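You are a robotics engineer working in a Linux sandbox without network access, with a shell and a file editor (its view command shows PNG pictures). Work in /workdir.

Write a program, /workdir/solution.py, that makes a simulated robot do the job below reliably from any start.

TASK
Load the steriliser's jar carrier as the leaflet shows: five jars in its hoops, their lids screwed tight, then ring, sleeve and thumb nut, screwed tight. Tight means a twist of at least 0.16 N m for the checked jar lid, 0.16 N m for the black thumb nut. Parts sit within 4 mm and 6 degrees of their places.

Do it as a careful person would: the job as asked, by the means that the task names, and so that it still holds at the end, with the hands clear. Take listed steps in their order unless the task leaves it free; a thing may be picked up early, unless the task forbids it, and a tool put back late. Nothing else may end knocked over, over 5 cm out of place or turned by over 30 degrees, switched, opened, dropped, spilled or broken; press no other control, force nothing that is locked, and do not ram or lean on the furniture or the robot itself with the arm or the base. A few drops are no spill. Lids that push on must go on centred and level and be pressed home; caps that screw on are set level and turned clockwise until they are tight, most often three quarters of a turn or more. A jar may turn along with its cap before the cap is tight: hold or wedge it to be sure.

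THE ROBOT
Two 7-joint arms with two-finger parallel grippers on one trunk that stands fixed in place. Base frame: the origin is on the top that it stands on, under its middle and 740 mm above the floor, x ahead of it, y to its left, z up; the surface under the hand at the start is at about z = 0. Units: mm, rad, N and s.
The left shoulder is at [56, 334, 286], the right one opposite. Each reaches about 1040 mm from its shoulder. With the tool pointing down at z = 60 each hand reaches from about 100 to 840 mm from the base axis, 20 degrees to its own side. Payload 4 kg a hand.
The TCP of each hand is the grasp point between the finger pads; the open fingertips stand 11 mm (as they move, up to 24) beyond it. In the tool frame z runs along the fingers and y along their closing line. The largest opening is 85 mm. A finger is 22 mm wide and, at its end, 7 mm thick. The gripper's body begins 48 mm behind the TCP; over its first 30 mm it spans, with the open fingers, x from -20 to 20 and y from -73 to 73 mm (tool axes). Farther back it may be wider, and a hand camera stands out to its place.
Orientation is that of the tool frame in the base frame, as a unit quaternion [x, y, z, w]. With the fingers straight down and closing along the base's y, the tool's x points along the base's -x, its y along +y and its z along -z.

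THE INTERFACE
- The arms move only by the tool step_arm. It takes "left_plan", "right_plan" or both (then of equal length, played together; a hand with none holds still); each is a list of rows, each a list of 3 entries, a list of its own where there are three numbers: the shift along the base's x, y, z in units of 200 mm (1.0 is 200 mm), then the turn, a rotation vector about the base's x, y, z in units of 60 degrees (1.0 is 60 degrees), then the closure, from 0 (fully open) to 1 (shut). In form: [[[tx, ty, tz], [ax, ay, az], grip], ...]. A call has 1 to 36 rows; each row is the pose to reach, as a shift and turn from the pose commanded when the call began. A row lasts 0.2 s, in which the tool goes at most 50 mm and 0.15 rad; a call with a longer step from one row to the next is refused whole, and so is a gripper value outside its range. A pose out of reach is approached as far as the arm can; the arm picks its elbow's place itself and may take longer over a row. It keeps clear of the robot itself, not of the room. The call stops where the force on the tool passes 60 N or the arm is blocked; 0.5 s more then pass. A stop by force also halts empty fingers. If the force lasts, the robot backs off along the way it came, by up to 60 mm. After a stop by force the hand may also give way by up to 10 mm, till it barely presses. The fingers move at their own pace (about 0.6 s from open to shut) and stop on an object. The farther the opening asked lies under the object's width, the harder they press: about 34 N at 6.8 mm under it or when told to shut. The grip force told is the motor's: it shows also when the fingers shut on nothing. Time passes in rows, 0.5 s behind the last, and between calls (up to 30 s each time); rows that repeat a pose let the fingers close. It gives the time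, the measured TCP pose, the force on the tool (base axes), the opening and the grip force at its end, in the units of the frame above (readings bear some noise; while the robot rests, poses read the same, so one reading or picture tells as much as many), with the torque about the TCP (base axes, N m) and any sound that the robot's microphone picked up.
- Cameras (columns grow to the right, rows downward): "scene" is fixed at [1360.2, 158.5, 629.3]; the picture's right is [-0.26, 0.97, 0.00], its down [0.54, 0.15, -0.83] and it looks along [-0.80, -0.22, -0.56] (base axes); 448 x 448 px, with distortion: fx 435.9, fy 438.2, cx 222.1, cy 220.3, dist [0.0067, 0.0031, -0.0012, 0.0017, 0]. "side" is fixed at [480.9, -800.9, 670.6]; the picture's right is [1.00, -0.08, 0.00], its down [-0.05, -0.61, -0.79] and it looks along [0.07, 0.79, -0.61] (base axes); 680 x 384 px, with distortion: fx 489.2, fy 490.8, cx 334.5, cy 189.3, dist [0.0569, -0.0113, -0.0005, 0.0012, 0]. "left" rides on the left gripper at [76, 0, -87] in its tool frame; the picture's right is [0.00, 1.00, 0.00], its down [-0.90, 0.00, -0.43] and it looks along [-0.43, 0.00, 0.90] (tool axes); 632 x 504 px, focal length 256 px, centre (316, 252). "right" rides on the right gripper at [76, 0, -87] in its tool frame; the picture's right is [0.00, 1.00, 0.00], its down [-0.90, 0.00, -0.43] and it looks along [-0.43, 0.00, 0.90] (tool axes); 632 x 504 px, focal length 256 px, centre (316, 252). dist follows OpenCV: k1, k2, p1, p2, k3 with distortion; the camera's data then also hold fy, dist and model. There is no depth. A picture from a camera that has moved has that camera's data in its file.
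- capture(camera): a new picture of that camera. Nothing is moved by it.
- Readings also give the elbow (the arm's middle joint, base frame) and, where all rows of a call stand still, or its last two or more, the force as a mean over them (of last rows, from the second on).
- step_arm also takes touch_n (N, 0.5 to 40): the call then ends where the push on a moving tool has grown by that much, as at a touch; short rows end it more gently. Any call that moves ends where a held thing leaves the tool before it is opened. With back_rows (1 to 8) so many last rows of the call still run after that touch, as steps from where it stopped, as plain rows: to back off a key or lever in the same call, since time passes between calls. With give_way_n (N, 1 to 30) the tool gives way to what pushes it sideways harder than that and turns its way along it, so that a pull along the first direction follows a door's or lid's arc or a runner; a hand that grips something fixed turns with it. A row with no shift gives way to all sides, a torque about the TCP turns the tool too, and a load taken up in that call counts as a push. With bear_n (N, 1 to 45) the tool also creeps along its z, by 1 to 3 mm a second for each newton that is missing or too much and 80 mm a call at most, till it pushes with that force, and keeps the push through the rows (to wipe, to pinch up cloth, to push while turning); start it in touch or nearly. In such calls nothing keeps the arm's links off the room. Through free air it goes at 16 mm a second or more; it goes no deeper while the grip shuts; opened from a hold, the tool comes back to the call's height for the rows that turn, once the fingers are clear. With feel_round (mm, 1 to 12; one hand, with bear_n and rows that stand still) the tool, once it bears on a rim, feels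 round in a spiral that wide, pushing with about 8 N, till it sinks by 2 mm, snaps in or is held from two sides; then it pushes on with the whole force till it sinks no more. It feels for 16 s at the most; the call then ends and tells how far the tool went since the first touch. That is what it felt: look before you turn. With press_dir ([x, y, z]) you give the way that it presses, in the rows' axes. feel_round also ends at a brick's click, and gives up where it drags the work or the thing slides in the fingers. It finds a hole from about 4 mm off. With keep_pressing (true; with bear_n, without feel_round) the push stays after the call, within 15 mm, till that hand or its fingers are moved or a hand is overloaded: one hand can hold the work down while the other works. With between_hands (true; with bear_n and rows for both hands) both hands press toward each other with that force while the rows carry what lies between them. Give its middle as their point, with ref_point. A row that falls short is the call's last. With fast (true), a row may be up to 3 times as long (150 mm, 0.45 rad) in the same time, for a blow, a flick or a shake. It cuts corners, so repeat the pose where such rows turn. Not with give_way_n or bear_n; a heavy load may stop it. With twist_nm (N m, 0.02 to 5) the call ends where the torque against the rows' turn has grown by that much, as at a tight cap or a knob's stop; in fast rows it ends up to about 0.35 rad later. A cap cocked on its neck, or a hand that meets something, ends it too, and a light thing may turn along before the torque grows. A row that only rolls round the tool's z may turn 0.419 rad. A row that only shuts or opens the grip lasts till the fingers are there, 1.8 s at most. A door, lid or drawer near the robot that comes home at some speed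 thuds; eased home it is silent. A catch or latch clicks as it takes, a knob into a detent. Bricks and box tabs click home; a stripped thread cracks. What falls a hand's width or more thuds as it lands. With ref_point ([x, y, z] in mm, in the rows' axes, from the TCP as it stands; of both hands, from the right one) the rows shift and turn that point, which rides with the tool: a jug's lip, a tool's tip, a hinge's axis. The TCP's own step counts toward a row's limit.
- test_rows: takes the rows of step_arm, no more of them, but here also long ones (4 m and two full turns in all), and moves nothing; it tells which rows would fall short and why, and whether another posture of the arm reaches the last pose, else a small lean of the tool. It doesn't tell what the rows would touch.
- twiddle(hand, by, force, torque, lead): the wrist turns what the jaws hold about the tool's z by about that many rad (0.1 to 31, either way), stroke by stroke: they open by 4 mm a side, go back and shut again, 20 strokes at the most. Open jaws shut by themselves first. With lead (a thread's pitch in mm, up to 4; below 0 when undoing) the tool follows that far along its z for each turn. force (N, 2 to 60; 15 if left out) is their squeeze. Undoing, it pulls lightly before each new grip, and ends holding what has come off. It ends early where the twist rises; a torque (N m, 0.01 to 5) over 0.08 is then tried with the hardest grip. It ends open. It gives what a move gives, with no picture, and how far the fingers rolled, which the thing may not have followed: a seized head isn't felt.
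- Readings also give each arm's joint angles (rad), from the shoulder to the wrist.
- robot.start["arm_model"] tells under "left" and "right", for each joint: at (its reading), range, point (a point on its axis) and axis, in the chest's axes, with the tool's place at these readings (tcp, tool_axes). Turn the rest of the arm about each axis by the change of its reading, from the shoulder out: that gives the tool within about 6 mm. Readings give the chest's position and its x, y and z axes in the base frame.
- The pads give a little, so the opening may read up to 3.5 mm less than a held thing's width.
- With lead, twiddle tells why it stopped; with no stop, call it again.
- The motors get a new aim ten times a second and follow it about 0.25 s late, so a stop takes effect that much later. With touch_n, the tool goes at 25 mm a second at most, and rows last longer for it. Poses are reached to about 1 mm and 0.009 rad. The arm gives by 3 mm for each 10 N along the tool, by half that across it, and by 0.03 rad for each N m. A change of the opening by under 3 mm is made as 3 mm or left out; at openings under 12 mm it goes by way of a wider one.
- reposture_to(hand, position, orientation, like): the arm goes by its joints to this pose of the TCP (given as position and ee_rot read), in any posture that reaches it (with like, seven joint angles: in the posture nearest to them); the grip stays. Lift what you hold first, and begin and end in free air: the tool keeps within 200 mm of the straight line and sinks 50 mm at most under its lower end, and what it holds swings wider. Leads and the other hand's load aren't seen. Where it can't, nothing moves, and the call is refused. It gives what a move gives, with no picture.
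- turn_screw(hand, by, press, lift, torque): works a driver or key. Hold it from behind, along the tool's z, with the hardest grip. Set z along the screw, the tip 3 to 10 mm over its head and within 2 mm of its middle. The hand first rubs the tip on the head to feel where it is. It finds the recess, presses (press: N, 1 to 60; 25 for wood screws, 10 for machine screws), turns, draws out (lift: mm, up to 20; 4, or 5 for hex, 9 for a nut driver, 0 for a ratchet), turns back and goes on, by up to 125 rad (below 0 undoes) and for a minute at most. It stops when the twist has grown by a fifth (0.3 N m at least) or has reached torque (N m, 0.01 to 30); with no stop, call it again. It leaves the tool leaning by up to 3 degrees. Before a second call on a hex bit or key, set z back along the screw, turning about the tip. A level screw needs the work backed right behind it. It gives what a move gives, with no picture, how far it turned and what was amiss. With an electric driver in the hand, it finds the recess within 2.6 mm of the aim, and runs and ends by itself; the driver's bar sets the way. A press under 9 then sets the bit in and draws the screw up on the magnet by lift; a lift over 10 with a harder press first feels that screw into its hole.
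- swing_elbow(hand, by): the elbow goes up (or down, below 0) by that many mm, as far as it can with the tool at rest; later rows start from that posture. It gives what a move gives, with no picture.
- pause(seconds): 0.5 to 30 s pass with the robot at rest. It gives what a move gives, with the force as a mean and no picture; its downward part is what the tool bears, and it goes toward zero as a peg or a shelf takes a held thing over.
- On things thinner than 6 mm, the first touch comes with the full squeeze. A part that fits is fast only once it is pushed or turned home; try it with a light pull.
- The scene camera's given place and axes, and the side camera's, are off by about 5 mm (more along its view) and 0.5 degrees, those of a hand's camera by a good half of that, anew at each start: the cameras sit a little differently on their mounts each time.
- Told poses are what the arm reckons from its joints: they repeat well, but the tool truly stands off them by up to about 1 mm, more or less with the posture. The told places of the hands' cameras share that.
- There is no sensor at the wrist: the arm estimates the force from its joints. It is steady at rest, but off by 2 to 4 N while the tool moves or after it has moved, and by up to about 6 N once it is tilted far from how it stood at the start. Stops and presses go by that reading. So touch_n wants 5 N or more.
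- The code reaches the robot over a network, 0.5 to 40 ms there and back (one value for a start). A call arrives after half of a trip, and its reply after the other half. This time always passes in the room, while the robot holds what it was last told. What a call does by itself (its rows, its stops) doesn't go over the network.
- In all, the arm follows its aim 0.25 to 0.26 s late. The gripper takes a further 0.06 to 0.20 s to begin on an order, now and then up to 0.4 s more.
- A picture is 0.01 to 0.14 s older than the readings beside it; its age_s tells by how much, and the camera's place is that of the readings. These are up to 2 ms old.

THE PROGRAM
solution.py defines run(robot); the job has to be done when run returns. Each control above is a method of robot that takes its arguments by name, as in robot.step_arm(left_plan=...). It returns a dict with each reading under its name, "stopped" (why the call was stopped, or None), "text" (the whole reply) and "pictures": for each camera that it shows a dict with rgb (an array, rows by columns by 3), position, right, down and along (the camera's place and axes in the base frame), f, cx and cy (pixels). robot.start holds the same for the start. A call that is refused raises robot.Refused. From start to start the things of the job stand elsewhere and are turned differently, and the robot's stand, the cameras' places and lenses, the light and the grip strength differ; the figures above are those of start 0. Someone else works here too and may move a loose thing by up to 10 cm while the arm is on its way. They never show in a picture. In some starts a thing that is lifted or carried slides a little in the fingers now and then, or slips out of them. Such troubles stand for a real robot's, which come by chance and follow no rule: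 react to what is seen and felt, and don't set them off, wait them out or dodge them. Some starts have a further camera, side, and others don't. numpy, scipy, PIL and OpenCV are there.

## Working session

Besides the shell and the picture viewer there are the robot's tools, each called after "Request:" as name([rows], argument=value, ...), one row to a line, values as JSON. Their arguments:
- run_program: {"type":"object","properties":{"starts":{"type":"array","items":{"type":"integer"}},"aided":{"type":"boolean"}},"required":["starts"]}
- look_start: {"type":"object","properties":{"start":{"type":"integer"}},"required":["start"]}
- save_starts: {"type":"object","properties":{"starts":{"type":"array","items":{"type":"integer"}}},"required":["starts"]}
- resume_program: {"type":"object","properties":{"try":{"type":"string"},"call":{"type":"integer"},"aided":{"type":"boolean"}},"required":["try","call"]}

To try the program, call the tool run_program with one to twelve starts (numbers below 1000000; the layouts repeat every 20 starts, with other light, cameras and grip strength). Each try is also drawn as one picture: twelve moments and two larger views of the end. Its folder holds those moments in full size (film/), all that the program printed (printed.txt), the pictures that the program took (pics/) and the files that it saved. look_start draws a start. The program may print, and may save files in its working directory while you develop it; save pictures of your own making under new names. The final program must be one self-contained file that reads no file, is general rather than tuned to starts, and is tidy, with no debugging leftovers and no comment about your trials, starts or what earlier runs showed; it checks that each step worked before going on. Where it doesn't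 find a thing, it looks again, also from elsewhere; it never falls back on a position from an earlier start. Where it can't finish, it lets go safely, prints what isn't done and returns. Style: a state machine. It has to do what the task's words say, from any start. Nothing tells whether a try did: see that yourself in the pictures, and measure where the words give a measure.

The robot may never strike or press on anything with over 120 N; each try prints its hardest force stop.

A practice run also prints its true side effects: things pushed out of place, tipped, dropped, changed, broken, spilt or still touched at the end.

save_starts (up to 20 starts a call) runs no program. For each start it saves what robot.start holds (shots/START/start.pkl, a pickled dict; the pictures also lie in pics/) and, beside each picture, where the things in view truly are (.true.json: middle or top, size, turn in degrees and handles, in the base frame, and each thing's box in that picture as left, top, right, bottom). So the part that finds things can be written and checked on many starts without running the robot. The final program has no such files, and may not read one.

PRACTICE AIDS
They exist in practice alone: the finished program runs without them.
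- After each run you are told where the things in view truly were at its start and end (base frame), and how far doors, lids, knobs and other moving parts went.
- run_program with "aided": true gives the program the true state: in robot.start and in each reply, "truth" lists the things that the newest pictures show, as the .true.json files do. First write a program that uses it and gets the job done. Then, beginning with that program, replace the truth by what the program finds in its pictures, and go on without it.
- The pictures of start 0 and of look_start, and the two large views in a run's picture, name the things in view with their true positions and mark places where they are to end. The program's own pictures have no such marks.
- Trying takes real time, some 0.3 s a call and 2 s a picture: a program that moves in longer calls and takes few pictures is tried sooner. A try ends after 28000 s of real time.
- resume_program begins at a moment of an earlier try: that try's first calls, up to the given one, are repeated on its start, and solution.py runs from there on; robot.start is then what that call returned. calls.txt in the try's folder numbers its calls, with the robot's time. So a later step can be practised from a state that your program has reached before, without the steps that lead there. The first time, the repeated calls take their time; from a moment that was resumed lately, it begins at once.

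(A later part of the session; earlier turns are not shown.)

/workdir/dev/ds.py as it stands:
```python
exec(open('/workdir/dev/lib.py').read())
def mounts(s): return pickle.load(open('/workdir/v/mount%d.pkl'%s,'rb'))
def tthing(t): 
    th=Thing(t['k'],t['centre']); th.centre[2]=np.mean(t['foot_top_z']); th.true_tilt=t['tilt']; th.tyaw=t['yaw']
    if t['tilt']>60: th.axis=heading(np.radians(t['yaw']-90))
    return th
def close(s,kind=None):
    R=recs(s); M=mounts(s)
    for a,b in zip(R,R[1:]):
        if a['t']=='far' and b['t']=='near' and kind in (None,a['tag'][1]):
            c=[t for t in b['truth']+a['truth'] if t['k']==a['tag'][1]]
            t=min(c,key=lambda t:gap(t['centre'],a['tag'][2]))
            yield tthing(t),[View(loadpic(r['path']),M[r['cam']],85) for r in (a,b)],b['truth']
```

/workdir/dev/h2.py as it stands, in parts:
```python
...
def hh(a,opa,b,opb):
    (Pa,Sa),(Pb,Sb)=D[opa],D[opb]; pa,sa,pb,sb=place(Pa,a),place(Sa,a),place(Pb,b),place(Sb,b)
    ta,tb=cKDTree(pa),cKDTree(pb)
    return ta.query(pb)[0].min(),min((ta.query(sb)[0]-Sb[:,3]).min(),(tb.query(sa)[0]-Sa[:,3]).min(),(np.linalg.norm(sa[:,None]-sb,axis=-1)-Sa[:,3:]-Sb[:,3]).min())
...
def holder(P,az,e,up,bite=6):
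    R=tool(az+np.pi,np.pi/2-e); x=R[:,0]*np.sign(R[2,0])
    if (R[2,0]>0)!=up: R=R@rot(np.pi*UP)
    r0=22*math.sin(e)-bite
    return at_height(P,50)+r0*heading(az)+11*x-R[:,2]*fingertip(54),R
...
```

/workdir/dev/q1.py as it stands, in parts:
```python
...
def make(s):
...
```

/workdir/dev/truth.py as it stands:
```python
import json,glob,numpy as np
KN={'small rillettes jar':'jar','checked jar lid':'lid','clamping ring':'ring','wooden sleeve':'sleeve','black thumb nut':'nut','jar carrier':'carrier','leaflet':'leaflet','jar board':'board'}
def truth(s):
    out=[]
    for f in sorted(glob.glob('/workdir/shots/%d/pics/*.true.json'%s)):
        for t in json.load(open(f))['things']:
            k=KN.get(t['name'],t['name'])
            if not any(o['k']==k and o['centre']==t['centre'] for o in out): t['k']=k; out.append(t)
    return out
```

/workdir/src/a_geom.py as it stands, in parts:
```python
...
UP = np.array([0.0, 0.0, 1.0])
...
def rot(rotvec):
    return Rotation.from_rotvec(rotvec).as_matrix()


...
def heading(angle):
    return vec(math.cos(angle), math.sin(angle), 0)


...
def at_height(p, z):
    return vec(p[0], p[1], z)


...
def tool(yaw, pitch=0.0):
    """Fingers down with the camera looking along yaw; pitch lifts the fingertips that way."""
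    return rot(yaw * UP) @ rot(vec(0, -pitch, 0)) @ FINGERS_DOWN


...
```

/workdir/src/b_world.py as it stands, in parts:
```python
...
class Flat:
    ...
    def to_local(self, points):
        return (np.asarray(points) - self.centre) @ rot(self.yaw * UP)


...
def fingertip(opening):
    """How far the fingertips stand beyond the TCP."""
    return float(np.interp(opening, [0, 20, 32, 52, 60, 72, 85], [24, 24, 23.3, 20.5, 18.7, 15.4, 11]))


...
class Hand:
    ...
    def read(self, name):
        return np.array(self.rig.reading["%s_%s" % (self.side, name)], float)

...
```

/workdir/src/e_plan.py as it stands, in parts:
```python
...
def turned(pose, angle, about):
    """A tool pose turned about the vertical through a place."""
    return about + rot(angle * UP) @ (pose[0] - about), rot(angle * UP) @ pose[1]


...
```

```bash
cd /workdir; cat src/f_job.py
```

```text
# ---------------------------------------------------------------- the job, as a state machine

# Places over the table from which each hand's camera looks round: x, y, and its heading and pitch in degrees.
LOOKOUTS = {"right": [(430, -330, 180, 8), (590, -260, 40, 10), (470, -90, 100, 0)],
            "left": [(430, 260, 170, 8), (620, 260, -40, 12), (560, 90, -90, 0)]}
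LOOKOUT_HEIGHT, INSPECTION_HEIGHT = 320.0, 215.0
SQUEEZE = 8.0
LID_PRESS, LID_TWIST, LID_PRESS_OPENING = 37.0, 0.19, 32.0
NUT_TWIST = 0.25
MOST_TROUBLES, MOST_SEARCHES, MOST_TRANSFERS = 30, 4, 70


class Job:
    """Each state is a method that does one step, checks it and returns the next state."""

    def __init__(self, robot):
        self.world = World()
        self.rig = Rig(robot, self.world)
        self.planner = Planner(self.rig)
        self.hand = self.rig.hands[1]
        self.inspector = self.transfer = self.thing = self.doubt = None
        self.calibrated = self.second_look = False
        self.troubles = self.searches = self.transfers = self.rounds = 0
        self.random = np.random.default_rng(0)

    def run(self):
        state = self.start
        while state is not None:
            try:
                state = state()
            except Trouble as trouble:
                print("%s: %s" % (state.__name__, trouble))
                self.troubles += 1
                self.planner.variety = min(self.troubles, 4)
                state = self.recover if self.troubles < MOST_TROUBLES else self.leave

    # ------------------------------------------------------------ moves that several states share

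    def use(self, hand):
        hand.other.park()
        self.hand = hand

    def views_of(self, place, height):
        """Two pictures of a place from above, taken side by side."""
        hand, options = self.hand, []
        out = np.cross(at_height(place, 0) - at_height(hand.chain.shoulder, 0), UP)
        for pitch in 0, 0.3, -0.4, 0.6, 0.85:
            for yaw in np.radians(np.arange(0, 360, 20)):
                R = rot(unit(out) * pitch) @ tool(yaw)
                middle = at_height(place, 0) + R[:, 2] * height / R[2, 2] - 25 * R[:, 0]
                poses = sorted(((middle + side * R[:, 1], R) for side in (-42, 42)),
                               key=lambda pose: norm(pose[0] - hand.pose[0]))
                if room(self.world, poses, hand.opening).min() > 12:
                    options.append((hand.posture_for(poses)[1] + self.planner.variety * self.random.random(), poses))
            cost, poses = min(options, key=lambda option: option[0], default=(math.inf, None))
            if cost < math.inf:
                hand.go(poses)
                first = hand.look()
                hand.line(*poses[1])
                return [first, hand.look()]
        raise Trouble("the %s hand cannot get a view of (%.0f, %.0f)" % (hand.side, *place[:2]))

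    def hover_over(self, thing, opening, low, sweep):
        """Brings the empty hand above a fitted part, from where it can go down to low and turn by sweep."""
        hand, top = self.hand, thing.top[2] + fingertip(opening) + 12
        skip = [t for t in self.world.fitted() if t.slot == thing.slot and gap(t.centre, thing.centre) < 10]
        skip += ["carrier"] * (ENTRIES[thing.kind] == POST_TOP)
        options = []
        for hand in hand, hand.other:
            for yaw in np.radians(np.arange(0, 360, 10)):
                poses = [(at_height(thing.centre, z), tool(yaw + turn))
                         for z, turn in ((top, 0), (low, 0), (low, sweep / 2), (low, sweep))]
                free = room(self.world, poses, opening, skip).min()
                if free > 2:
                    options.append((hand.posture_for(poses)[1] + 0.4 * max(12 - free, 0), poses))
            cost, poses = min(options, key=lambda option: option[0], default=(math.inf, None))
            if cost < math.inf:
                self.use(hand)
                hand.set_opening(opening)
                hand.go(poses)
                return
        raise Trouble("no hand can reach the fitted %s" % thing.kind)

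    def take_hold(self, thing, sweep):
        """Grips a fitted part from above so that it can be turned by sweep."""
        low = thing.foot[2] + GRIPS[thing.kind][0] - GRIPS[thing.kind][1] + fingertip(thing.grip_width)
        self.hover_over(thing, thing.grip_width + 12, low, sweep)
        self.descend((at_height(thing.centre, low), self.hand.aim[1]))
        self.grip(thing)

    def descend(self, pose):
        """Brings the open fingers round a thing."""
        if self.hand.line(*pose, pace=8, touch_n=10) and norm(self.hand.pose[0] - pose[0]) > 3:
            raise Trouble("the fingers met something on their way down")

    def grip(self, thing):
        self.hand.line(opening=thing.grip_width - SQUEEZE, dwell=1, twist_nm=2)
        if not self.hand.grips(thing):
            raise Trouble("the fingers did not close on the %s" % thing.kind)

    def let_go(self):
        """Opens the fingers and draws them back along themselves, and off the post if they are round that."""
        hand, post = self.hand, self.world.post
        if hand.read("gripper_force") > 5:
            hand.line(opening=hand.opening + 13, dwell=1, twist_nm=2)
        hand.load = None
        p = hand.aim[0] - RETREAT * hand.aim[1][:, 2]
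        if post is not None and gap(p, post) < 30:
            p[2] = max(p[2], INSPECTION_HEIGHT)
        if hand.line(p, pace=30, twist_nm=2):
            hand.line(p, pace=30, twist_nm=2)

    # ------------------------------------------------------------ finding things

    def start(self):
        for hand in self.rig.hands:
            hand.line(at_height(hand.pose[0], max(hand.pose[0][2], LOOKOUT_HEIGHT)))
        return self.survey

    def survey(self):
        """Looks over the whole table with both hands' cameras and finds everything anew."""
        world, views = self.world, []
        if self.doubt is not None:
            views += self.views_of(self.doubt, INSPECTION_HEIGHT + 25)
        for hand in self.hand, self.hand.other:
            self.use(hand)
            for x, y, yaw, pitch in LOOKOUTS[hand.side]:
                shift = self.random.uniform(-1, 1, 3) * min(self.searches + self.troubles, 2)
                pose = (vec(x + 30 * shift[0], y + 30 * shift[1], LOOKOUT_HEIGHT),
                        tool(math.radians(yaw + 15 * shift[2]), math.radians(pitch)))
                if hand.posture_for([pose])[0] is not None:
                    hand.go([pose])
                    views.append(hand.look())
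        locate_carrier(world, views)
        if not self.calibrated:
            self.calibrate(views)
        find_parts(world, views)
        self.inspector = self.doubt = None
        self.searches += 1
        return self.choose

    def calibrate(self, views):
        """Corrects both cameras' mounts on the carrier's plate, and finds the board and the leaflet."""
        world = self.world
        own = {hand: [view for view in views if view.mount is hand.mount] for hand in self.rig.hands}
        find_furniture(world, views)
        for hand in self.hand, self.hand.other:
            self.use(hand)
            out = bearing(world.carrier.centre - hand.chain.shoulder)
            for turn, back in (60, 20), (180, -10), (300, 50):
                yaw = out + math.radians(turn)
                pose = at_height(world.carrier.centre - back * heading(yaw), INSPECTION_HEIGHT), tool(yaw)
                if room(world, [pose], hand.opening)[0] > 12 and hand.posture_for([pose])[0] is not None:
                    hand.go([pose])
                    own[hand].append(hand.look())
            track_carrier(world, own[hand][-2:])
            world.carrier = calibrate(own[hand], world.carrier)
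        find_furniture(world, views)
        self.calibrated = True

    def inspect(self):
        """Measures the carrier and all that is in it with the working hand's camera."""
        self.inspector = None
        views = self.views_of(self.world.carrier.centre, INSPECTION_HEIGHT)
        track_carrier(self.world, views)
        read_carrier(self.world, views)
        self.inspector = self.hand
        return self.choose

    # ------------------------------------------------------------ what comes next

    def choose(self):
        world = self.world
        for thing in world.fitted():
            self.thing, self.rounds = thing, 0
            if thing.kind in SCREWED_DOWN and not thing.tight:
                return (self.screw_lid if thing.kind == "lid" else self.screw_nut) if self.inspector else self.inspect
            if thing.kind == "ring" and abs(world.ring_turn(thing)) > 0.045 and not world.of("sleeve", True):
                return self.turn_ring if self.inspector else self.inspect
        kind = next((kind for kind in COUNTS if world.free_slots(kind)), None)
        if kind is None:
            return self.leave if self.inspector else self.inspect
        if len(world.things) < sum(COUNTS.values()) and self.searches < 2:
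            return self.survey
        self.transfer = self.planner.plan(world.of(kind, False))
        if self.transfer is None:
            return self.survey if self.searches < MOST_SEARCHES else self.leave
        self.use(self.transfer.hand)
        if self.transfer.goal.fitted and self.inspector is not self.hand:
            return self.inspect
        self.transfers += 1
        return self.fetch if self.transfers < MOST_TRANSFERS else self.leave

    # ------------------------------------------------------------ taking, carrying and setting down

    def fetch(self):
        """Looks at the part from close by, and takes it."""
        world, hand, transfer = self.world, self.hand, self.transfer
        thing = self.thing = transfer.thing
        others, views = [t for t in world.things if t is not thing], []
        hand.set_opening(GRIPS[thing.kind][2])
        hand.travel(transfer.posture)
        for pose in looking_poses(transfer.pose, transfer.side):
            if views:
                hand.line(*pose)
            views.append(hand.look())
            found = search_parts(world, thing.kind, views, 1, others, thing.centre, 14)
            if not found:
                world.things.remove(thing)
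                raise Trouble("the %s is no longer where it was" % thing.kind)
        found = found[0]
        if found.look == "lying sleeve" and found.axis @ thing.axis < 0:
            found.axis = -found.axis
        changed = norm(found.centre - thing.centre) > 6 or angle_between(found.axis, thing.axis) > 0.08
        R = swing(thing.axis, found.axis) @ transfer.pose[1]
        thing.adopt(found)
        pose = grasp_pose(world, thing, R)
        if pose is None or changed and not self.second_look:
            self.second_look = True
            return self.choose
        self.second_look = False
        hand.line(pose[0] - 26 * R[:, 2], R)
        self.descend(pose)
        self.grip(thing)
        hand.take(thing)
        return self.carry

    def carry(self):
        self.carry_to(self.transfer.goal)
        return self.insert if self.transfer.goal.fitted else self.set_down

    def carry_to(self, goal):
        hand = self.hand
        carry = Carry(hand, hand.load, goal)
        for most_raised in RAISES:
            for path, ending in carry.options(hand.aim, hand.held, most_raised, 12):
                if len(hand.follow(hand.joints[None], [hand.aim] + path[1::2] + ending)[0]):
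                    hand.trace(path)
                    return
        raise Trouble("there is no way to carry the %s" % goal.kind)

    def check_load(self):
        """Measures how the part lies in the fingers now."""
        hand = self.hand
        carried, value = measure_held(hand.carried, hand.look(), hand.pose[1])
        if value < 0.3 or not hand.grips(carried):
            raise Trouble("the %s is not seen in the fingers" % carried.kind)
        hand.held = carried.held_from(hand.pose)
        return carried

    def set_down(self):
        """Lowers the part until the table or the board bears it, and lets go."""
        hand, thing = self.hand, self.hand.load
        drop = hand.carried.shell()[:, 2].min() - self.world.floor(hand.carried.centre)
        hand.line(hand.aim[0] - UP * (drop + 8), pace=4, touch_n=6)
        thing.adopt(hand.carried)
        if thing.look == thing.kind:
            thing.adopt(Thing(thing.kind, at_height(thing.centre, self.world.floor(thing.centre) + thing.height / 2),
                              UP, thing.spin))
        self.let_go()
        return self.choose

    def insert(self):
        """Sets the part in its hoop, on its jar or on the post."""
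        hand, thing, goal = self.hand, self.hand.load, self.transfer.goal
        carried = self.check_load()
        if carried.tilt > 0.12:
            raise Trouble("the %s has tilted in the fingers" % thing.kind)
        R = swing(carried.axis, UP) @ hand.pose[1]
        if thing.kind == "ring":
            R = rot(-self.world.ring_turn(carried) * UP) @ R
        p = goal.centre - R @ hand.held.centre
        hand.line(p + UP * (ENTRIES[thing.kind] + 5 - goal.foot[2]), R)
        for feeling in False, True:
            if feeling:
                hand.line(dwell=2, bear_n=8, feel_round=5)
            hand.line(at_height(hand.aim[0], p[2] - 5), pace=5, touch_n=6)
            if hand.pose[0][2] < p[2] + 4.5:
                break
        else:
            raise Trouble("the %s does not go down in its place" % thing.kind)
        thing.adopt(goal)
        thing.slot, hand.load, self.rounds, self.searches = goal.slot, None, 0, 1
        if thing.kind in SCREWED_DOWN:
            return self.screw_lid if thing.kind == "lid" else self.screw_nut
        self.let_go()
        return self.inspect

    # ------------------------------------------------------------ screwing

    def screw_lid(self):
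        """Turns the lid down in strokes, with a light push, until the jar turns along."""
        hand, lid = self.hand, self.thing
        if not hand.grips(lid):
            self.take_hold(lid, -STROKE)
            hand = self.hand
        yaw, z = bearing(-hand.aim[1][:, 0]), hand.pose[0][2]
        lowest = SCREWED_DOWN["lid"] + 2 + fingertip(lid.grip_width)
        for stroke in range(4):
            if stroke:
                hand.line(R=tool(yaw), turn=0.4)
                self.grip(lid)
            hand.line(at_height(lid.centre, z - 3), twist_nm=2)
            z = max(z - 0.9, lowest)
            hand.line(at_height(lid.centre, z - 3), tool(yaw - STROKE), twist_nm=0.6)
            hand.line(opening=lid.grip_width + 8, dwell=1, twist_nm=2)
            hand.line(at_height(lid.centre, z), twist_nm=2)
        hand.line(at_height(lid.centre, lid.top[2] + fingertip(LID_PRESS_OPENING) + 5), tool(yaw - STROKE / 2 + 0.2))
        return self.tighten_lid

    def tighten_lid(self):
        """Presses the jar onto the plate with the fingertips on its lid, so that it cannot turn, and twists."""
        hand, lid = self.hand, self.thing
        start = hand.aim
        inwards = -(UP + 0.2 * unit(at_height(lid.centre - hand.chain.shoulder, 0)))
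        down = SCREWED_DOWN["lid"] + lid.height + fingertip(LID_PRESS_OPENING)
        for _ in range(3):
            hand.line(*start, opening=LID_PRESS_OPENING, dwell=1)
            idle = hand.push
            if not hand.line(at_height(lid.centre, down - 7), pace=3, touch_n=6):
                raise Trouble("the fingertips do not find the lid")
            touch, first = hand.pose[0][2], hand.push
            hand.line(at_height(lid.centre, touch) + 14 * inwards, pace=5, twist_nm=2)
            give = np.clip(14 / (hand.push - first + 2), 0.4, 0.7)
            hand.line(hand.aim[0] + (LID_PRESS + idle - hand.push) * give * inwards, pace=5, twist_nm=2)
            hand.line(R=rot(-0.35 * UP) @ start[1], turn=0.1, twist_nm=0.9)
            twist = hand.twist
            hand.line(opening=LID_PRESS_OPENING - 5, dwell=1, twist_nm=2)
            twist -= hand.twist
            while hand.line(start[0], pace=12, twist_nm=2) and hand.pose[0][2] < start[0][2] - 2:
                pass
            if twist > LID_TWIST and touch < down + 2.5:
                lid.tight = True
                lid.centre[2] = SCREWED_DOWN["lid"] + lid.height / 2
                return self.inspect
        self.rounds += 1
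        if self.rounds > 2:
            raise Trouble("a lid does not get tight")
        return self.screw_lid

    def turn_ring(self):
        """Turns the ring on the post until its spokes point at the lids."""
        ring = self.thing
        turn = -self.world.ring_turn(ring)
        self.take_hold(ring, turn)
        self.hand.line(R=rot(turn * UP) @ self.hand.aim[1], turn=0.05, twist_nm=1)
        self.let_go()
        self.transfers += 1
        return self.inspect if self.transfers < MOST_TRANSFERS else self.leave

    def screw_nut(self):
        """Runs the nut down the post until the twist rises, and tries that once more."""
        nut = self.thing
        if not self.hand.grips(nut):
            self.take_hold(nut, -STROKE)
        hand, stops = self.hand, 0
        for _ in range(8):
            reply = self.rig.call("twiddle", hand=hand.side, by=20, lead=1.5, torque=NUT_TWIST, force=15)
            hand.aim, hand.asked = hand.pose, hand.opening
            stops = stops + 1 if "torque asked for" in (reply["stopped"] or "") else 0
            if stops == 2:
                break
        else:
            raise Trouble("the nut does not get tight")
        nut.tight = True
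        nut.centre[2] = SCREWED_DOWN["nut"] + nut.height / 2
        self.let_go()
        return self.inspect

    # ------------------------------------------------------------ when something went wrong, and at the end

    def recover(self):
        """Puts down what the hand still holds, draws back, and has everything looked at again."""
        hand = self.hand
        hand.aim = hand.pose
        self.doubt = None if self.world.board is None else hand.pose[0] + 20 * hand.pose[1][:, 2]
        if hand.load is not None and hand.grips(hand.load):
            self.put_down()
        elif hand.load is not None:
            self.world.things.remove(hand.load)
        self.let_go()
        self.searches = min(self.searches, 1)
        return self.survey

    def put_down(self):
        """Sets the held part down right here, or beside the carrier if it is above that."""
        hand, world = self.hand, self.world
        thing = hand.load
        thing.adopt(hand.carried)
        if world.relief(thing.centre, thing.radius + 3, [thing]) > BOARD_TOP:
            for spot in self.planner.spots(thing):
                try:
                    self.carry_to(Thing(thing.kind, spot + UP * thing.height / 2))
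                    break
                except Trouble:
                    if not hand.grips(thing):
                        raise
        self.set_down()
        self.doubt = thing.centre

    def leave(self):
        """Takes both hands clear, and tells what is not done."""
        try:
            if self.hand.load is not None and self.hand.grips(self.hand.load):
                self.put_down()
            self.let_go()
            for hand in self.hand, self.hand.other:
                hand.park()
        except Trouble as trouble:
            print("leave: %s" % trouble)
        left = ["%d %s not fitted" % (len(self.world.free_slots(kind)), kind)
                for kind in COUNTS if self.world.free_slots(kind)]
        left += ["%s not tight" % t.kind for t in self.world.fitted() if t.kind in SCREWED_DOWN and not t.tight]
        print("Not done: " + ", ".join(left) if left else "The carrier is loaded.")
        return None


def run(robot):
    Job(robot).run()
```

```bash
cd /workdir; cat dev/h2.py dev/h3.py dev/y1.py dev/q1.py dev/mock.py dev/log.py dev/mk.sh dev/par.sh dev/sl.sh dev/lib.py
```

```text
exec(open('/workdir/dev/q1.py').read().split("if __name__")[0])
from scipy.spatial import cKDTree
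def dense(op):
    y,tip=op/2,fingertip(op); S=hand_spheres(op); S=S[S[:,3]>0]
    P=[]
    for back in np.arange(0,38.1,2):
        o=np.interp(back,[0,10,24,38],[7,12,13,14])
        for x in np.arange(-11,11.1,2):
            for out in np.linspace(0,o,5): P+=[(x,y+out,tip-back,0),(x,-y-out,tip-back,0)]
    return np.array(P),S
def place(S,pose): return pose[0]+S[:,:3]@pose[1].T
def hh(a,opa,b,opb):
    (Pa,Sa),(Pb,Sb)=D[opa],D[opb]; pa,sa,pb,sb=place(Pa,a),place(Sa,a),place(Pb,b),place(Sb,b)
    ta,tb=cKDTree(pa),cKDTree(pb)
    return ta.query(pb)[0].min(),min((ta.query(sb)[0]-Sb[:,3]).min(),(tb.query(sa)[0]-Sa[:,3]).min(),(np.linalg.norm(sa[:,None]-sb,axis=-1)-Sa[:,3:]-Sb[:,3]).min())
D={o:dense(o) for o in(52,54,62,64)}
def holder(P,az,e,up,bite=6):
    R=tool(az+np.pi,np.pi/2-e); x=R[:,0]*np.sign(R[2,0])
    if (R[2,0]>0)!=up: R=R@rot(np.pi*UP)
    r0=22*math.sin(e)-bite
    return at_height(P,50)+r0*heading(az)+11*x-R[:,2]*fingertip(54),R
def twister(P,az,lam,away,turn=0,off=0):
    R=tool(az,lam)
    x=R[:,0]*np.sign(R[:,0]@heading(az))
    if (R[:,0]@heading(az)<0)!=away: R=R@rot(np.pi*UP)
    return turned((at_height(P,80.5)-off*x-R[:,2]*fingertip(52),R),turn,P)
if __name__=='__main__':
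  O=np.zeros(3)
  for e in 14,20,25,30,35,40,45,50:
    for up in True,False:
        s='e%d %s:'%(e,'up' if up else 'dn')
        for lam in 0,10,20,30:
            best=None
            for away in True,False:
                c=[hh(holder(O,0,np.radians(e),up),54,twister(O,0,np.radians(lam),away,np.radians(t),4),52) for t in(0,10,18)]
                if best is None or c[1][1]>best[0][1][1]: best=c,away
            c,away=best; s+='  l%d%s f%.1f/%.1f/%.1f b%.0f/%.0f'%(lam,'A' if away else 'T',c[0][0],c[1][0],c[2][0],c[1][1],c[2][1])
        print(s)
exec(open("/workdir/dev/h2.py").read().split("\nif __na"+"me")[0])
for s in map(int,sys.argv[1:]):
    s%=20
    if s in (4,7,8,10,11,12,16): continue
    w,rig=make(s)
    w.things=[t for t in w.things if t.kind not in('jar','lid')]
    for k in range(5): w.things.append(w.seat('jar',k))
    for k in range(5): l=w.seat('lid',k); l.centre[2]=83; w.things.append(l)
    line='%2d c(%.0f,%.0f):'%(s,*w.carrier.centre[:2])
    for k in range(5):
        jar=w.in_slot('jar',k); rad=bearing(jar.centre-w.carrier.centre); line+=' | %.0f'%np.degrees(rad); n=0
        for e in (10,14,20,25,30,35,40,45,50,55):
            t=''
            for H in rig.hands:
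              for up in True,False:
                ok=[]
                for d in range(-80,81,5):
                    p,R=holder(jar.centre,rad+np.radians(d),np.radians(e),up)
                    poses=[(p-60*R[:,2]+UP*10,R),(p,R)]
                    if room(w,poses,62,[jar]).min()<1.5: continue
                    if H.posture_for(poses)[0] is not None: ok.append(d)
                if ok: t+=' %s%s%d..%d'%(H.side[0],'^' if up else 'v',ok[0],ok[-1])
            if t:
                line+=' e%d%s'%(e,t); n+=1
                if e<=14 or n==2: break
    print(line,flush=True)

def hold_pose(P,az,e,r0=-2):
    R=tool(az+np.pi,np.pi/2-e)@rot(np.pi*UP)
    if R[2,0]<0: R=R@rot(np.pi*UP)
    return at_height(P,50.5)+r0*heading(az)+11*R[:,0]-R[:,2]*fingertip(54),R
def run(robot):
    j=Job(robot); _JOB.append(j); j.start(); j.survey(); w=j.world; L,Rh=j.rig.hands
    slot=min(range(5),key=lambda k:abs(wrap(bearing(w.seat('jar',k).centre-w.carrier.centre)+1.6)))
    World.free_slots=lambda self,kind:[slot] if kind in('jar','lid') and self.in_slot(kind,slot) is None else [] if kind in('jar','lid') else [0]
    j.searches=3; st=j.choose
    def TR(H):
        j.rig.call('capture',camera=H.side); P=w.in_slot('jar',slot).centre
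        l,a=(min([t for t in _TRUTH if t['k']==k],key=lambda t:gap(t['centre'],P)) for k in('lid','jar'))
        return l['yaw']-a['yaw'],a['yaw'],vec(*l['centre'])
    while st.__name__!='tighten_lid':
        if st.__name__=='screw_lid': r0=TR(j.hand)[0]
        try: st=st()
        except Trouble as e: st=j.recover
    rel=lambda:(lambda t:((t[0]-r0)%360-360,t[1]))(TR(L))
    j.let_go(); j.hand.park(); j.use(L); lid=j.thing; P=TR(L)[2] if 0 else lid.centre
    def good(az):
        p,R=hold_pose(P,az,np.radians(14)); ps=[(p-150*R[:,2]+UP*30,R),(p-75*R[:,2]+UP*5,R),(p,R)]
        return min(room(w,ps,64,['carrier']+w.fitted()).min(),20)-Rh.posture_for(ps)[1]
    az=max(bearing(P-w.carrier.centre)+np.arange(-.6,.61,.1),key=good); yaw=az+np.pi; LOG('RES az',az,good(az))
    hp,hR=hold_pose(P,az,np.radians(14))
    L.set_opening(62); L.go([(at_height(P,z),tool(yaw+t)) for z,t in((200,0),(100,0),(100,.45),(100,-.45))])
    P=TR(L)[2]; hp,hR=hold_pose(P,az,np.radians(14))
    Rh.set_opening(64); Rh.go([(hp-150*hR[:,2]+UP*30,hR),(hp,hR)]); Rh.line(hp-50*hR[:,2]+UP*4); Rh.line(hp,pace=8,touch_n=10)
    LOG('RES screwed',rel()); zg=80.3+fingertip(52)
    def grab(y):
        Rh.line(opening=46,dwell=1,twist_nm=2); L.line(at_height(P,120),opening=62,dwell=1,twist_nm=2); L.line(R=tool(y),turn=.4); L.line(at_height(P,zg),pace=8,touch_n=10); L.line(opening=44,dwell=1,twist_nm=2)
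    def release():
        L.line(opening=62,dwell=1,twist_nm=2); L.line(at_height(P,120),twist_nm=2); Rh.line(opening=64,dwell=1,twist_nm=2)
    def reset(to=-190):
        for _ in range(3):
            d=np.radians(to-rel()[0])
            if abs(d)<0.06: break
            d=np.clip(d,-.6,.6); grab(yaw-d/2); L.line(R=tool(yaw+d/2),turn=.1,twist_nm=2); release()
        return rel()
    reset(-186)
    for T in .1,.13,.16,.2,.25,.3:
        grab(yaw+.2); r=j.rig.call('twiddle',hand='left',by=0.4,torque=T,force=60); L.aim,L.asked=L.pose,L.opening; LOG('RES twiddle',T,rel(),r['stopped'])
    for k in range(3):
        grab(yaw+.2); a=L.twist,Rh.twist; L.line(R=tool(yaw-.2),turn=.05,twist_nm=2); b=L.twist,Rh.twist; L.line(opening=62,dwell=1,twist_nm=2); LOG('RES slip',rel(),a,b,(L.twist,Rh.twist))
    release(); reset(-186)
    for T in .15,.2,.25,.3,.35:
        grab(yaw+.25); s=L.line(R=tool(yaw-.25),turn=.03,twist_nm=T); b=L.twist,Rh.twist; L.line(opening=62,dwell=1,twist_nm=2); LOG('RES stop',T,s,rel(),'diff %.2f %.2f'%(b[0]-L.twist,b[1]-Rh.twist))
    release()
    way=-(UP+0.2*unit(at_height(P-L.chain.shoulder,0)))
    def press(ops,N,ang):
        L.line(at_height(P,119),tool(yaw+ang/2),opening=ops[0],dwell=1); idle=L.push
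        L.line(at_height(P,105),pace=3,touch_n=6); z,f=L.pose[0][2],L.push
        L.line(at_height(P,z)+14*way,pace=5,twist_nm=2); give=np.clip(14/(L.push-f+2),.4,.7)
        L.line(L.aim[0]+(N+idle-L.push)*give*way,opening=ops[1],pace=5,twist_nm=2); s='F%.0f w%.0f'%(L.push-idle,L.opening)
        for k,op in enumerate(ops[2:]):
            L.line(R=tool(yaw+ang/2-ang*(k+1)/len(ops[2:])),opening=op,turn=.1,twist_nm=.9)
        s+='>F%.0f w%.0f dz%.1f T%.2f'%(L.push-idle,L.opening,L.pose[0][2]-z,L.twist)
        while L.line(at_height(P,119),pace=12,twist_nm=2) and L.pose[0][2]<117: pass
        return s
    for rep in range(2):
      for ops,N,ang,n in (((32,32,32),37,.35,2),((32,32,32),44,.14,4),((38,35,32,29,26),44,.5,2),((0,0,0),50,.6,2),((20,20,20),46,.45,2),((32,32,32),28,.5,2),((30,27,24,21,18,15),50,.6,2)):
        try:
            out=[reset()]
            for k in range(n): out+=[press(ops,N,ang),rel()]
            LOG('RES',ops,N,ang,*out)
        except Trouble as e: LOG('RES trouble',e)
exec(open('/workdir/dev/ds.py').read())
from truth import truth
import types
def setq(H,q,w=None):
    p,R,_,_=H.chain.forward(q); r=dict(H.rig.reading); r[H.side+'_position']=p[0]; r[H.side+'_ee_rot']=Rotation.from_matrix(R[0]).as_quat(); r[H.side+'_joint angles']=np.array(q)
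    if w is not None: r[H.side+'_gripper_width']=w
    H.rig.reading=r; H.aim=H.pose
def make(s):
    w=World(); T=truth(s)
    for t in T:
        f=Flat(*t['centre'][:2],np.radians(t['yaw']))
        if t['k']=='leaflet': w.leaflet=f
        if t['k']=='board': w.board=f; w.pegs=[f.to_base((320,10,0))]
        if t['k']=='carrier': f.yaw+=np.pi/2; w.carrier=f; w.post=f.centre
    for t in T:
        if t['k'] in SIZES:
            th=tthing(t); th.spin=np.radians(t['yaw']+90)
            if t['tilt']>60:
                if th.axis@w.board.centre>th.axis@th.centre: th.axis=-th.axis
                th.centre[2]=th.radius
            elif t['tilt']>3: c,a=astride(w,th.kind,th.centre[None]); th.centre,th.axis=c[0],a[0]
            else: th.centre[2]=(12 if t['foot_top_z'][0]>6 else 0)+th.height/2
            w.things.append(th)
    rig=Rig(types.SimpleNamespace(start=pickle.load(open('/workdir/shots/%d/start.pkl'%s,'rb'))),w)
    for H in rig.hands: setq(H,H.parked)
    return w,rig
if __name__=='__main__':
  for s in map(int,sys.argv[1:]):
    s%=20; w,rig=make(s); P=Planner(rig); line='%d:'%s; T0=time.time()
    for kind in COUNTS:
        while w.free_slots(kind):
            t0=time.time(); tr=P.plan(w.of(kind,False),rig.hands)
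            if tr is None: line+=' NOPLAN %s'%w.of(kind,False); break
            H=tr.hand; c=Carry(w,tr.thing,tr.goal,tr.goal.fitted); held=tr.thing.held_from(tr.pose); ok=None
            q=H.chain.refine(tr.posture,*tr.pose,20)[0]
            for mr in (17,70,240):
                ok=next(((p,e) for p,e in c.options(H,tr.pose,held,mr,12) if len(H.follow(q,[tr.pose]+p[1::2]+e)[0])),None)
                if ok: break
            lean=np.degrees(angle_between(tr.pose[1][:,2],-tr.thing.axis))
            line+=' %s%s%s'%(kind[0],H.side[0].upper(),'' if tr.goal.fitted else '(%s%.0f)'%('stand' if tr.goal.tilt<.1 else 'lay',lean))+('' if mr==17 else '^%d'%mr)+('' if ok else '!!')+('[%.0fs]'%(time.time()-t0) if time.time()-t0>8 else '')
            tr.thing.adopt(tr.goal); tr.thing.slot=tr.goal.slot
        if w.free_slots(kind): break
    print(line,'%.0fs'%(time.time()-T0),flush=True)
exec(open('/workdir/dev/q1.py').read().replace("__name__=='__main__'","False"))
class Mock:
    class Refused(Exception): pass
    def __init__(s,n):
        s.start=pickle.load(open('/workdir/shots/%d/start.pkl'%n,'rb')); s.w,_=make(n); s.t=0; s.n=0; s.warn=[]
    def rep(s,H,q,w=None,f=None,stopped=None,**k):
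        p,R,_,_=H.chain.forward(q); d=H.side+'_'; s.n+=1
        r={d+'position':p[0],d+'ee_rot':Rotation.from_matrix(R[0]).as_quat(),d+'joint angles':np.array(q),'stopped':stopped}
        if w is not None: r[d+'gripper_width']=w; r[d+'gripper_force']=f
        r.update({d+a:b for a,b in k.items()}); return r
    def reposture_to(s,hand,position,orientation,like):
        H=s.job.rig.hands[hand=='right']; s.t+=1+3*np.abs(H.joints-like).max(); return s.rep(H,np.array(like))
    def twiddle(s,hand,**k): H=s.job.rig.hands[hand=='right']; return s.rep(H,H.joints,47,0,'rose to the torque asked for')
    def step_arm(s,left_plan=None,right_plan=None,**k):
        H=s.job.rig.hands[left_plan is None]; rows=left_plan or right_plan; p0,R0=H.aim; q=H.joints; last=(p0,R0); st=None
        for sh,tu,g in rows:
            pose=(p0+200*np.array(sh),rot(np.array(tu)*np.pi/3)@R0); d=rotvec(pose[1]@last[1].T)
            assert norm(pose[0]-last[0])<=50 and (norm(d)<=0.15 or norm(d)<=.419 and norm(np.cross(d,R0[:,2]))<0.005),(pose,last); last=pose
            q1,ok=H.chain.refine(q,*pose,15)
            if ok[0] and H.chain.slack(q1)[0]>0: q=q1[0]
            else: s.warn.append('REACH %s'%s.now); break
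        s.t+=0.5+0.2*len(rows); w=85*(1-g); f=0
        if k.get('touch_n')==6: q=H.chain.refine(q,last[0]+UP*(7 if s.now!='insert' else 5),last[1])[0][0]; st='force changed'
        for t in s.job.world.things:
            tip=last[0]+last[1][:,2]*16
            if w<t.grip_width and s.now!='tighten_lid' and norm(np.cross(tip-t.centre,t.axis))<12 and abs((tip-t.centre)@t.axis)<t.height/2+3 and abs(w+8-t.grip_width)<3.5: w=t.grip_width; f=34
        if H.load is not None and w<H.load.grip_width: w=H.load.grip_width; f=34
        return s.rep(H,q,w,f,st,wrist_force=[0,0,max(0,111-last[0][2])*1.8],torque=[0,0,0.25*(abs(w-32)<1)])
def _parts(world,views):
    if not world.things: world.things=M.w.things
def _furn(world,views): world.board,world.leaflet,world.pegs=M.w.board,M.w.leaflet,M.w.pegs
def _loc(world,views): world.carrier,world.post=M.w.carrier,M.w.post
find_parts,find_furniture,locate_carrier=_parts,_furn,_loc
track_carrier=read_carrier=lambda *a:None
calibrate=lambda v,c:c
search_parts=lambda w,k,v,c,o,around,r:[Thing(k,M.job.thing.centre,M.job.thing.axis,M.job.thing.spin)]
measure_held=lambda t,v,R:(t,1)
Hand.look=lambda self:types.SimpleNamespace(mount=self.mount)
for _n in 'survey inspect choose fetch carry set_down insert screw_lid tighten_lid turn_ring screw_nut recover leave'.split():
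    def _w(name,f):
        def g(self): M.now=name; M.seq.append(name[:2]+self.hand.side[0].upper()); return f(self)
        g.__name__=name; setattr(Job,name,g)
    _w(_n,getattr(Job,_n))
for s in map(int,sys.argv[1:]):
    t0=time.time(); M=Mock(s%20); M.seq=[]; M.job=Job(M); M.job.run()
    print(s%20,'sim %.0f calls %d cpu %.0f transfers %d troubles %d'%(M.t,M.n,time.time()-t0,M.job.transfers,M.job.troubles),M.warn[:5],flush=True)

import time as _time, os as _os, json as _json, pickle as _pickle, traceback as _tb
np.set_printoptions(precision=2,suppress=True,linewidth=250)
_T0=_time.time(); _TRUTH=[]; _REC=[]; _JOB=[]
KN={'small rillettes jar':'jar','checked jar lid':'lid','clamping ring':'ring','wooden sleeve':'sleeve','black thumb nut':'nut','jar carrier':'carrier','leaflet':'leaflet','jar board':'board'}
def LOG(*a):
    with open('log.txt','a') as f: print('%5.0f'%(_time.time()-_T0),*a,file=f)
def _f(v): return '['+' '.join('%.1f'%x for x in v)+']'
def _th(t): return dict(kind=t.kind,centre=t.centre.tolist(),axis=t.axis.tolist(),spin=t.spin,slot=t.slot,tight=t.tight)
def _state():
    j=_JOB[0]; w=j.world; fl=lambda f:None if f is None else (*f.centre[:2].tolist(),f.yaw)
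    return dict(things=[_th(t) for t in w.things],carrier=fl(w.carrier),board=fl(w.board),leaflet=fl(w.leaflet),mounts={h.side:h.mount.tolist() for h in j.rig.hands},hand=j.hand.side,
        load=None if j.hand.load not in w.things else w.things.index(j.hand.load),carried=None if j.hand.load is None else _th(j.hand.carried),state=getattr(j,'_now',''))
_call=Rig.call
def _logged(self,name,**kw):
    try: r=_call(self,name,**kw)
    except Trouble as e:
        LOG('   REFUSED',name,e); raise
    n=getattr(self.robot,'_n',0)
    h=kw.get('hand') or ('left' if 'left_plan' in kw else 'right' if 'right_plan' in kw else None)
    if h:
        R=Rotation.from_quat(r[h+'_ee_rot']).as_matrix(); H=self.hands[h=='right']
        ex=[l.split('; the commanded')[0][:120] for l in r['text'].split('\n') if not l.startswith(('left_','right_','time','chest')) and 'allow' not in l]
        lr=H.link_room(H.joints[None],H.other.joints)[0]
        LOG('   #%d'%n,name[:4],h[0],'t%.0f'%r['time'],_f(r[h+'_position']),'yaw %.0f tilt %.1f'%(np.degrees(bearing(-R[:,0])),np.degrees(angle_between(R[:,2],-UP))),'Fz',r[h+'_wrist_force'][2],'Tz',r[h+'_torque'][2],'w',r[h+'_gripper_width'],r[h+'_gripper_force'],
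            ' '.join('%s=%s'%(k,v) for k,v in kw.items() if k not in ('hand','position','like','orientation','left_plan','right_plan')),'LINKROOM %.0f'%lr if lr<3 else '',*ex)
    else:
        _TRUTH[:]=[dict(t,k=KN[t['name']]) for t in r.get('truth',[]) if t['name'] in KN]; H=self.hands[kw['camera']=='right']
        _REC.append(dict(_state(),n=n,cam=kw['camera'],truth=list(_TRUTH),opening=H.opening,R=H.pose[1].tolist())); _json.dump(_REC,open('rec.json','w'))
        LOG('   #%d'%n,'capture',len(_REC)-1)
    return r
Rig.call=_logged
def _err(t,kind=None):
    c=[o for o in _TRUTH if o['k']==(kind or t.kind)]
    if not c: return ''
    o=min(c,key=lambda o:norm(vec(*o['centre'])-t.centre)); e=t.centre-vec(*o['centre'][:2],np.mean(o['foot_top_z']))
    return 'err%s tilt%d'%(_f(e),o['tilt'])+(' spin%.1f'%((np.degrees(t.spin)-o['yaw']-90+36)%72-36) if kind or t.kind=='ring' else '')
def _wrap(name,show):
    f=globals()[name]
    def g(*a,**k):
        r=f(*a,**k)
        try: s=show(r,*a)
        except Exception as e: s='logerr %r'%e
        if s: LOG(' ',name,s)
        return r
    globals()[name]=g
_wrap('search_parts',lambda r,w,kind,*a:' | '.join('%s v%.2f %s'%(t,t.value,_err(t) if len(a)>3 else '') for t in r) or 'no '+kind)
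_wrap('measure_held',lambda r,t,*a:'%s v%.2f d%s %s'%(r[0],r[1],_f(r[0].centre-t.centre),_err(r[0])))
_wrap('measure_fitted',lambda r,w,t,*a:'%s%s z%.1f v%.2f d%s %s'%(t.kind,t.slot,r[0].foot[2],r[1],_f(r[0].centre-t.centre),_err(r[0])))
_wrap('measure_post',lambda r,w,*a:'v%.2f d%s'%(r[1],_f(r[0]-w.carrier.centre)))
_wrap('match_holes',lambda r,v,g,reach,*a:reach==6 and 's%.1f d%s %.1f %s'%(r[1],_f((r[0].centre-g.centre)[:2]),np.degrees(r[0].yaw-g.yaw),_err(Thing('post',at_height(r[0].centre,91.5),UP,r[0].yaw),'carrier')))
def _state_wrap(name):
    f=getattr(Job,name)
    def g(self):
        self._now=name; x=''
        if name=='fetch': t=self.transfer; x='%s %s -> %s slot %s lean %.0f'%(t.hand.side,t.thing,t.goal,t.goal.slot,np.degrees(angle_between(t.pose[1][:,2],-t.thing.axis)))
        LOG('STATE',name,x)
        if name=='choose': _pickle.dump(_state(),open('state_%d.pkl'%getattr(self.rig.robot,'_n',0),'wb'))
        try: return f(self)
        except Trouble as e: LOG('TROUBLE',name,e); raise
    g.__name__=name; setattr(Job,name,g)
for _n in 'survey inspect choose fetch carry set_down insert screw_lid tighten_lid turn_ring screw_nut recover leave'.split(): _state_wrap(_n)
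def run(robot):
    j=Job(robot); _JOB.append(j)
    if 'RESUME' in globals(): RESUME(j)
    try: j.run()
    except Exception: LOG('CRASH',_tb.format_exc()); raise
    finally: LOG('END troubles',j.troubles)
#!/bin/bash
cd /workdir; cat src/*.py dev/log.py $@ > solution.py; python3 -m pyflakes solution.py 2>/dev/null | head; python3 -c "import ast;ast.parse(open('/workdir/solution.py').read())"; wc -l solution.py
#!/bin/bash
export OMP_NUM_THREADS=1 OPENBLAS_NUM_THREADS=1
python3 $1 $(seq 20 29) > /tmp/a.txt 2>&1 & python3 $1 $(seq 30 39) > /tmp/b.txt 2>&1; wait; cat /tmp/a.txt /tmp/b.txt | sed 's/  */ /g'
#!/bin/bash
d=runs/$(ls /workdir/runs | tail -1); [ -n "$2" ] && d=runs/$2
grep -v "capture" /workdir/$d/log.txt | grep -E "$1" | sed "s/'bear_n'/b/; s/'twist_nm'/tw/; s/'touch_n'/tn/; s/step //; s/\.0,/,/g; s/\.0\]/]/g; s/the force on the tool changed by.*/touch/; s/  */ /g; s/stopped in row/STOP/; s/(.* hand)//"
import sys,glob; sys.path.insert(0,'/workdir/dev')
from data import *
cv2.setNumThreads(1)
for _f in sorted(glob.glob('/workdir/src/*.py')): exec(compile(open(_f).read(),_f,'exec'))
```

```bash
cd /workdir; cat > dev/h4.py <<'EOF'
exec(open("/workdir/dev/h2.py").read().split("\nif __na"+"me")[0])
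O=np.zeros(3)
def twister(P,az,lam,away,turn=0,off=0,z=81.0):
    R=tool(az,lam)
    x=R[:,0]*np.sign(R[:,0]@heading(az))
    if (R[:,0]@heading(az)<0)!=away: R=R@rot(np.pi*UP)
    return turned((at_height(P,z)-off*x-R[:,2]*fingertip(52),R),turn,P)
for e in 14,20,25,30,35,40,45,50:
    for up in True,False:
      for away in True,False:
        s='e%d %s %s:'%(e,'up' if up else 'dn','A' if away else 'T'); ok=False
        for lam in 0,10,20,30:
            c=[hh(holder(O,0,np.radians(e),up,5),54,twister(O,0,np.radians(lam),away,np.radians(t),5.5),52) for t in(0,8,14)]
            if c[1][1]>0: ok=True; s+='  l%d f%.1f/%.1f/%.1f b%.0f/%.0f'%(lam,c[0][0],c[1][0],c[2][0],c[1][1],c[2][1])
        if ok: print(s)
EOF
python3 dev/h4.py; python3 - <<'EOF'
exec(open('/workdir/dev/q1.py').read().split("if __name__")[0])
for s in range(20):
    w,rig=make(s); print(s,'carrier',w.carrier,'board',w.board,'leaflet',w.leaflet,'local',w.leaflet.to_local(w.carrier.centre)[:2].round())
EOF
```

```text
e14 up A:  l0 f6.8/5.8/5.0 b22/19  l10 f7.8/6.8/5.9 b23/19  l20 f7.4/5.8/4.7 b23/20  l30 f5.9/3.6/1.9 b23/20
e14 up T:  l10 f7.8/6.8/5.9 b19/19  l20 f7.4/5.8/4.7 b23/20  l30 f5.9/3.6/1.9 b23/20
e14 dn A:  l0 f6.8/5.8/5.0 b22/19  l10 f7.8/6.8/5.9 b23/19  l20 f7.4/5.8/4.7 b23/20  l30 f5.9/3.6/1.9 b23/20
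e14 dn T:  l0 f6.8/5.8/5.0 b22/19  l10 f7.8/6.8/5.9 b23/19  l20 f7.4/5.8/4.7 b23/20  l30 f5.9/3.6/1.9 b23/20
e20 up A:  l0 f6.1/4.7/3.6 b13/14  l10 f7.0/5.6/4.5 b21/18  l20 f8.0/6.4/5.1 b22/18  l30 f6.6/4.2/2.5 b22/19
e20 up T:  l10 f7.0/5.6/4.5 b5/7  l20 f8.0/6.4/5.1 b22/18  l30 f6.6/4.2/2.5 b22/19
e20 dn A:  l0 f6.1/4.7/3.6 b21/17  l10 f7.0/5.6/4.5 b21/18  l20 f8.0/6.4/5.1 b22/18  l30 f6.6/4.2/2.5 b22/19
e20 dn T:  l0 f6.1/4.7/3.6 b21/17  l10 f7.0/5.6/4.5 b21/18  l20 f8.0/6.4/5.1 b22/18  l30 f6.6/4.2/2.5 b22/19
e25 up A:  l0 f5.6/3.8/2.4 b2/3  l10 f6.5/4.7/3.2 b20/17  l20 f7.5/5.6/4.2 b21/17  l30 f7.1/4.8/3.1 b21/18
e25 up T:  l20 f7.5/5.6/4.2 b15/16  l30 f7.1/4.8/3.1 b21/18
e25 dn A:  l0 f5.6/3.8/2.4 b19/15  l10 f6.5/4.7/3.2 b20/17  l20 f7.5/5.6/4.2 b21/17  l30 f7.1/4.8/3.1 b21/18
e25 dn T:  l0 f5.6/3.8/2.4 b19/15  l10 f6.5/4.7/3.2 b20/17  l20 f7.5/5.6/4.2 b21/17  l30 f7.1/4.8/3.1 b21/18
e30 up A:  l10 f6.0/3.9/2.1 b12/11  l20 f6.9/4.8/3.1 b20/16  l30 f7.8/5.5/3.8 b20/17
e30 up T:  l20 f6.9/4.8/3.1 b4/4  l30 f7.8/5.5/3.8 b20/17
e30 dn A:  l0 f5.2/3.1/1.3 b17/14  l10 f6.0/3.9/2.1 b19/15  l20 f6.9/4.8/3.1 b20/16  l30 f7.8/5.5/3.8 b20/17
e30 dn T:  l0 f5.2/3.1/1.3 b8/11  l10 f6.0/3.9/2.1 b19/15  l20 f6.9/4.8/3.1 b20/16  l30 f7.8/5.5/3.8 b20/17
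e35 up A:  l10 f5.5/3.0/1.4 b0/0  l20 f6.4/3.9/2.1 b18/15  l30 f7.4/4.8/2.9 b18/16
e35 up T:  l30 f7.4/4.8/2.9 b13/14
e35 dn A:  l0 f4.6/2.2/0.7 b15/11  l10 f5.5/3.0/1.4 b17/13  l20 f6.4/3.9/2.1 b18/15  l30 f7.4/4.8/2.9 b18/16
e35 dn T:  l10 f5.5/3.0/1.4 b17/13  l20 f6.4/3.9/2.1 b18/15  l30 f7.4/4.8/2.9 b18/16
e40 up A:  l20 f5.8/3.0/0.9 b9/9  l30 f6.7/3.9/1.8 b17/14
e40 up T:  l30 f6.7/3.9/1.8 b2/2
e40 dn A:  l0 f4.2/1.4/0.7 b9/9  l10 f4.9/2.3/0.6 b15/11  l20 f5.8/3.0/0.9 b17/13  l30 f6.7/3.9/1.8 b17/14
e40 dn T:  l10 f4.9/2.3/0.6 b8/10  l20 f5.8/3.0/0.9 b17/13  l30 f6.7/3.9/1.8 b17/14
e45 up A:  l30 f6.0/3.0/1.0 b16/12
e45 dn A:  l0 f3.5/0.8/0.5 b1/1  l10 f4.3/1.2/0.8 b13/9  l20 f5.1/2.1/0.5 b15/11  l30 f6.0/3.0/1.0 b16/12
e45 dn T:  l20 f5.1/2.1/0.5 b15/11  l30 f6.0/3.0/1.0 b16/12
e50 up A:  l30 f5.2/1.8/0.6 b7/6
e50 dn A:  l10 f3.5/0.9/0.4 b9/6  l20 f4.4/1.0/0.6 b12/9  l30 f5.2/1.8/0.6 b14/10
e50 dn T:  l20 f4.4/1.0/0.6 b8/9  l30 f5.2/1.8/0.6 b14/10
0 carrier (463.0, -11.0), turned 135.0 deg board (488.0, -35.0), turned 45.0 deg leaflet (275.0, 186.0), turned 42.0 deg local [   8. -272.]
1 carrier (534.0, 60.0), turned 135.0 deg board (559.0, 35.0), turned 45.0 deg leaflet (308.0, 216.0), turned 50.0 deg local [  26. -273.]
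2 carrier (497.0, -46.0), turned 181.0 deg board (532.0, -45.0), turned 91.0 deg leaflet (211.0, 17.0), turned 82.0 deg local [ -23. -292.]
3 carrier (502.0, 23.0), turned 134.0 deg board (527.0, -2.0), turned 44.0 deg leaflet (324.0, 233.0), turned 40.0 deg local [   1. -275.]
4 carrier (463.0, -11.0), turned 135.0 deg board (488.0, -35.0), turned 45.0 deg leaflet (242.0, 193.0), turned 44.0 deg local [  17. -300.]
5 carrier (431.0, -47.0), turned 136.0 deg board (456.0, -72.0), turned 46.0 deg leaflet (247.0, 192.0), turned 52.0 deg local [ -75. -292.]
6 carrier (485.0, -130.0), turned 180.0 deg board (520.0, -130.0), turned 90.0 deg leaflet (185.0, -43.0), turned 94.0 deg local [-108. -293.]
7 carrier (463.0, -10.0), turned 135.0 deg board (488.0, -35.0), turned 45.0 deg leaflet (266.0, 196.0), turned 44.0 deg local [  -1. -285.]
8 carrier (463.0, -10.0), turned 135.0 deg board (488.0, -35.0), turned 45.0 deg leaflet (323.0, 213.0), turned 45.0 deg local [ -59. -257.]
9 carrier (506.0, -103.0), turned 225.0 deg board (530.0, -78.0), turned 135.0 deg leaflet (281.0, -245.0), turned 135.0 deg local [ -59. -260.]
10 carrier (463.0, -10.0), turned 135.0 deg board (488.0, -35.0), turned 45.0 deg leaflet (286.0, 215.0), turned 46.0 deg local [ -39. -284.]
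11 carrier (463.0, -11.0), turned 135.0 deg board (488.0, -35.0), turned 45.0 deg leaflet (252.0, 195.0), turned 43.0 deg local [  14. -295.]
12 carrier (485.0, -130.0), turned 180.0 deg board (520.0, -130.0), turned 90.0 deg leaflet (208.0, -2.0), turned 96.0 deg local [-156. -262.]
13 carrier (485.0, -30.0), turned 180.0 deg board (520.0, -30.0), turned 90.0 deg leaflet (190.0, 10.0), turned 93.0 deg local [ -55. -293.]
14 carrier (463.0, -10.0), turned 135.0 deg board (488.0, -35.0), turned 45.0 deg leaflet (259.0, 225.0), turned 53.0 deg local [ -65. -304.]
15 carrier (487.0, -123.0), turned 180.0 deg board (522.0, -123.0), turned 90.0 deg leaflet (221.0, -43.0), turned 89.0 deg local [ -75. -267.]
16 carrier (463.0, -10.0), turned 135.0 deg board (488.0, -35.0), turned 45.0 deg leaflet (293.0, 232.0), turned 45.0 deg local [ -51. -291.]
17 carrier (522.0, 23.0), turned -47.0 deg board (523.0, 0.0), turned 45.0 deg leaflet (253.0, 207.0), turned 58.0 deg local [ -13. -326.]
18 carrier (428.0, 25.0), turned 135.0 deg board (453.0, 0.0), turned 45.0 deg leaflet (212.0, 181.0), turned 42.0 deg local [  56. -260.]
19 carrier (463.0, -10.0), turned 135.0 deg board (488.0, -35.0), turned 45.0 deg leaflet (250.0, 206.0), turned 35.0 deg local [  51. -299.]
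```

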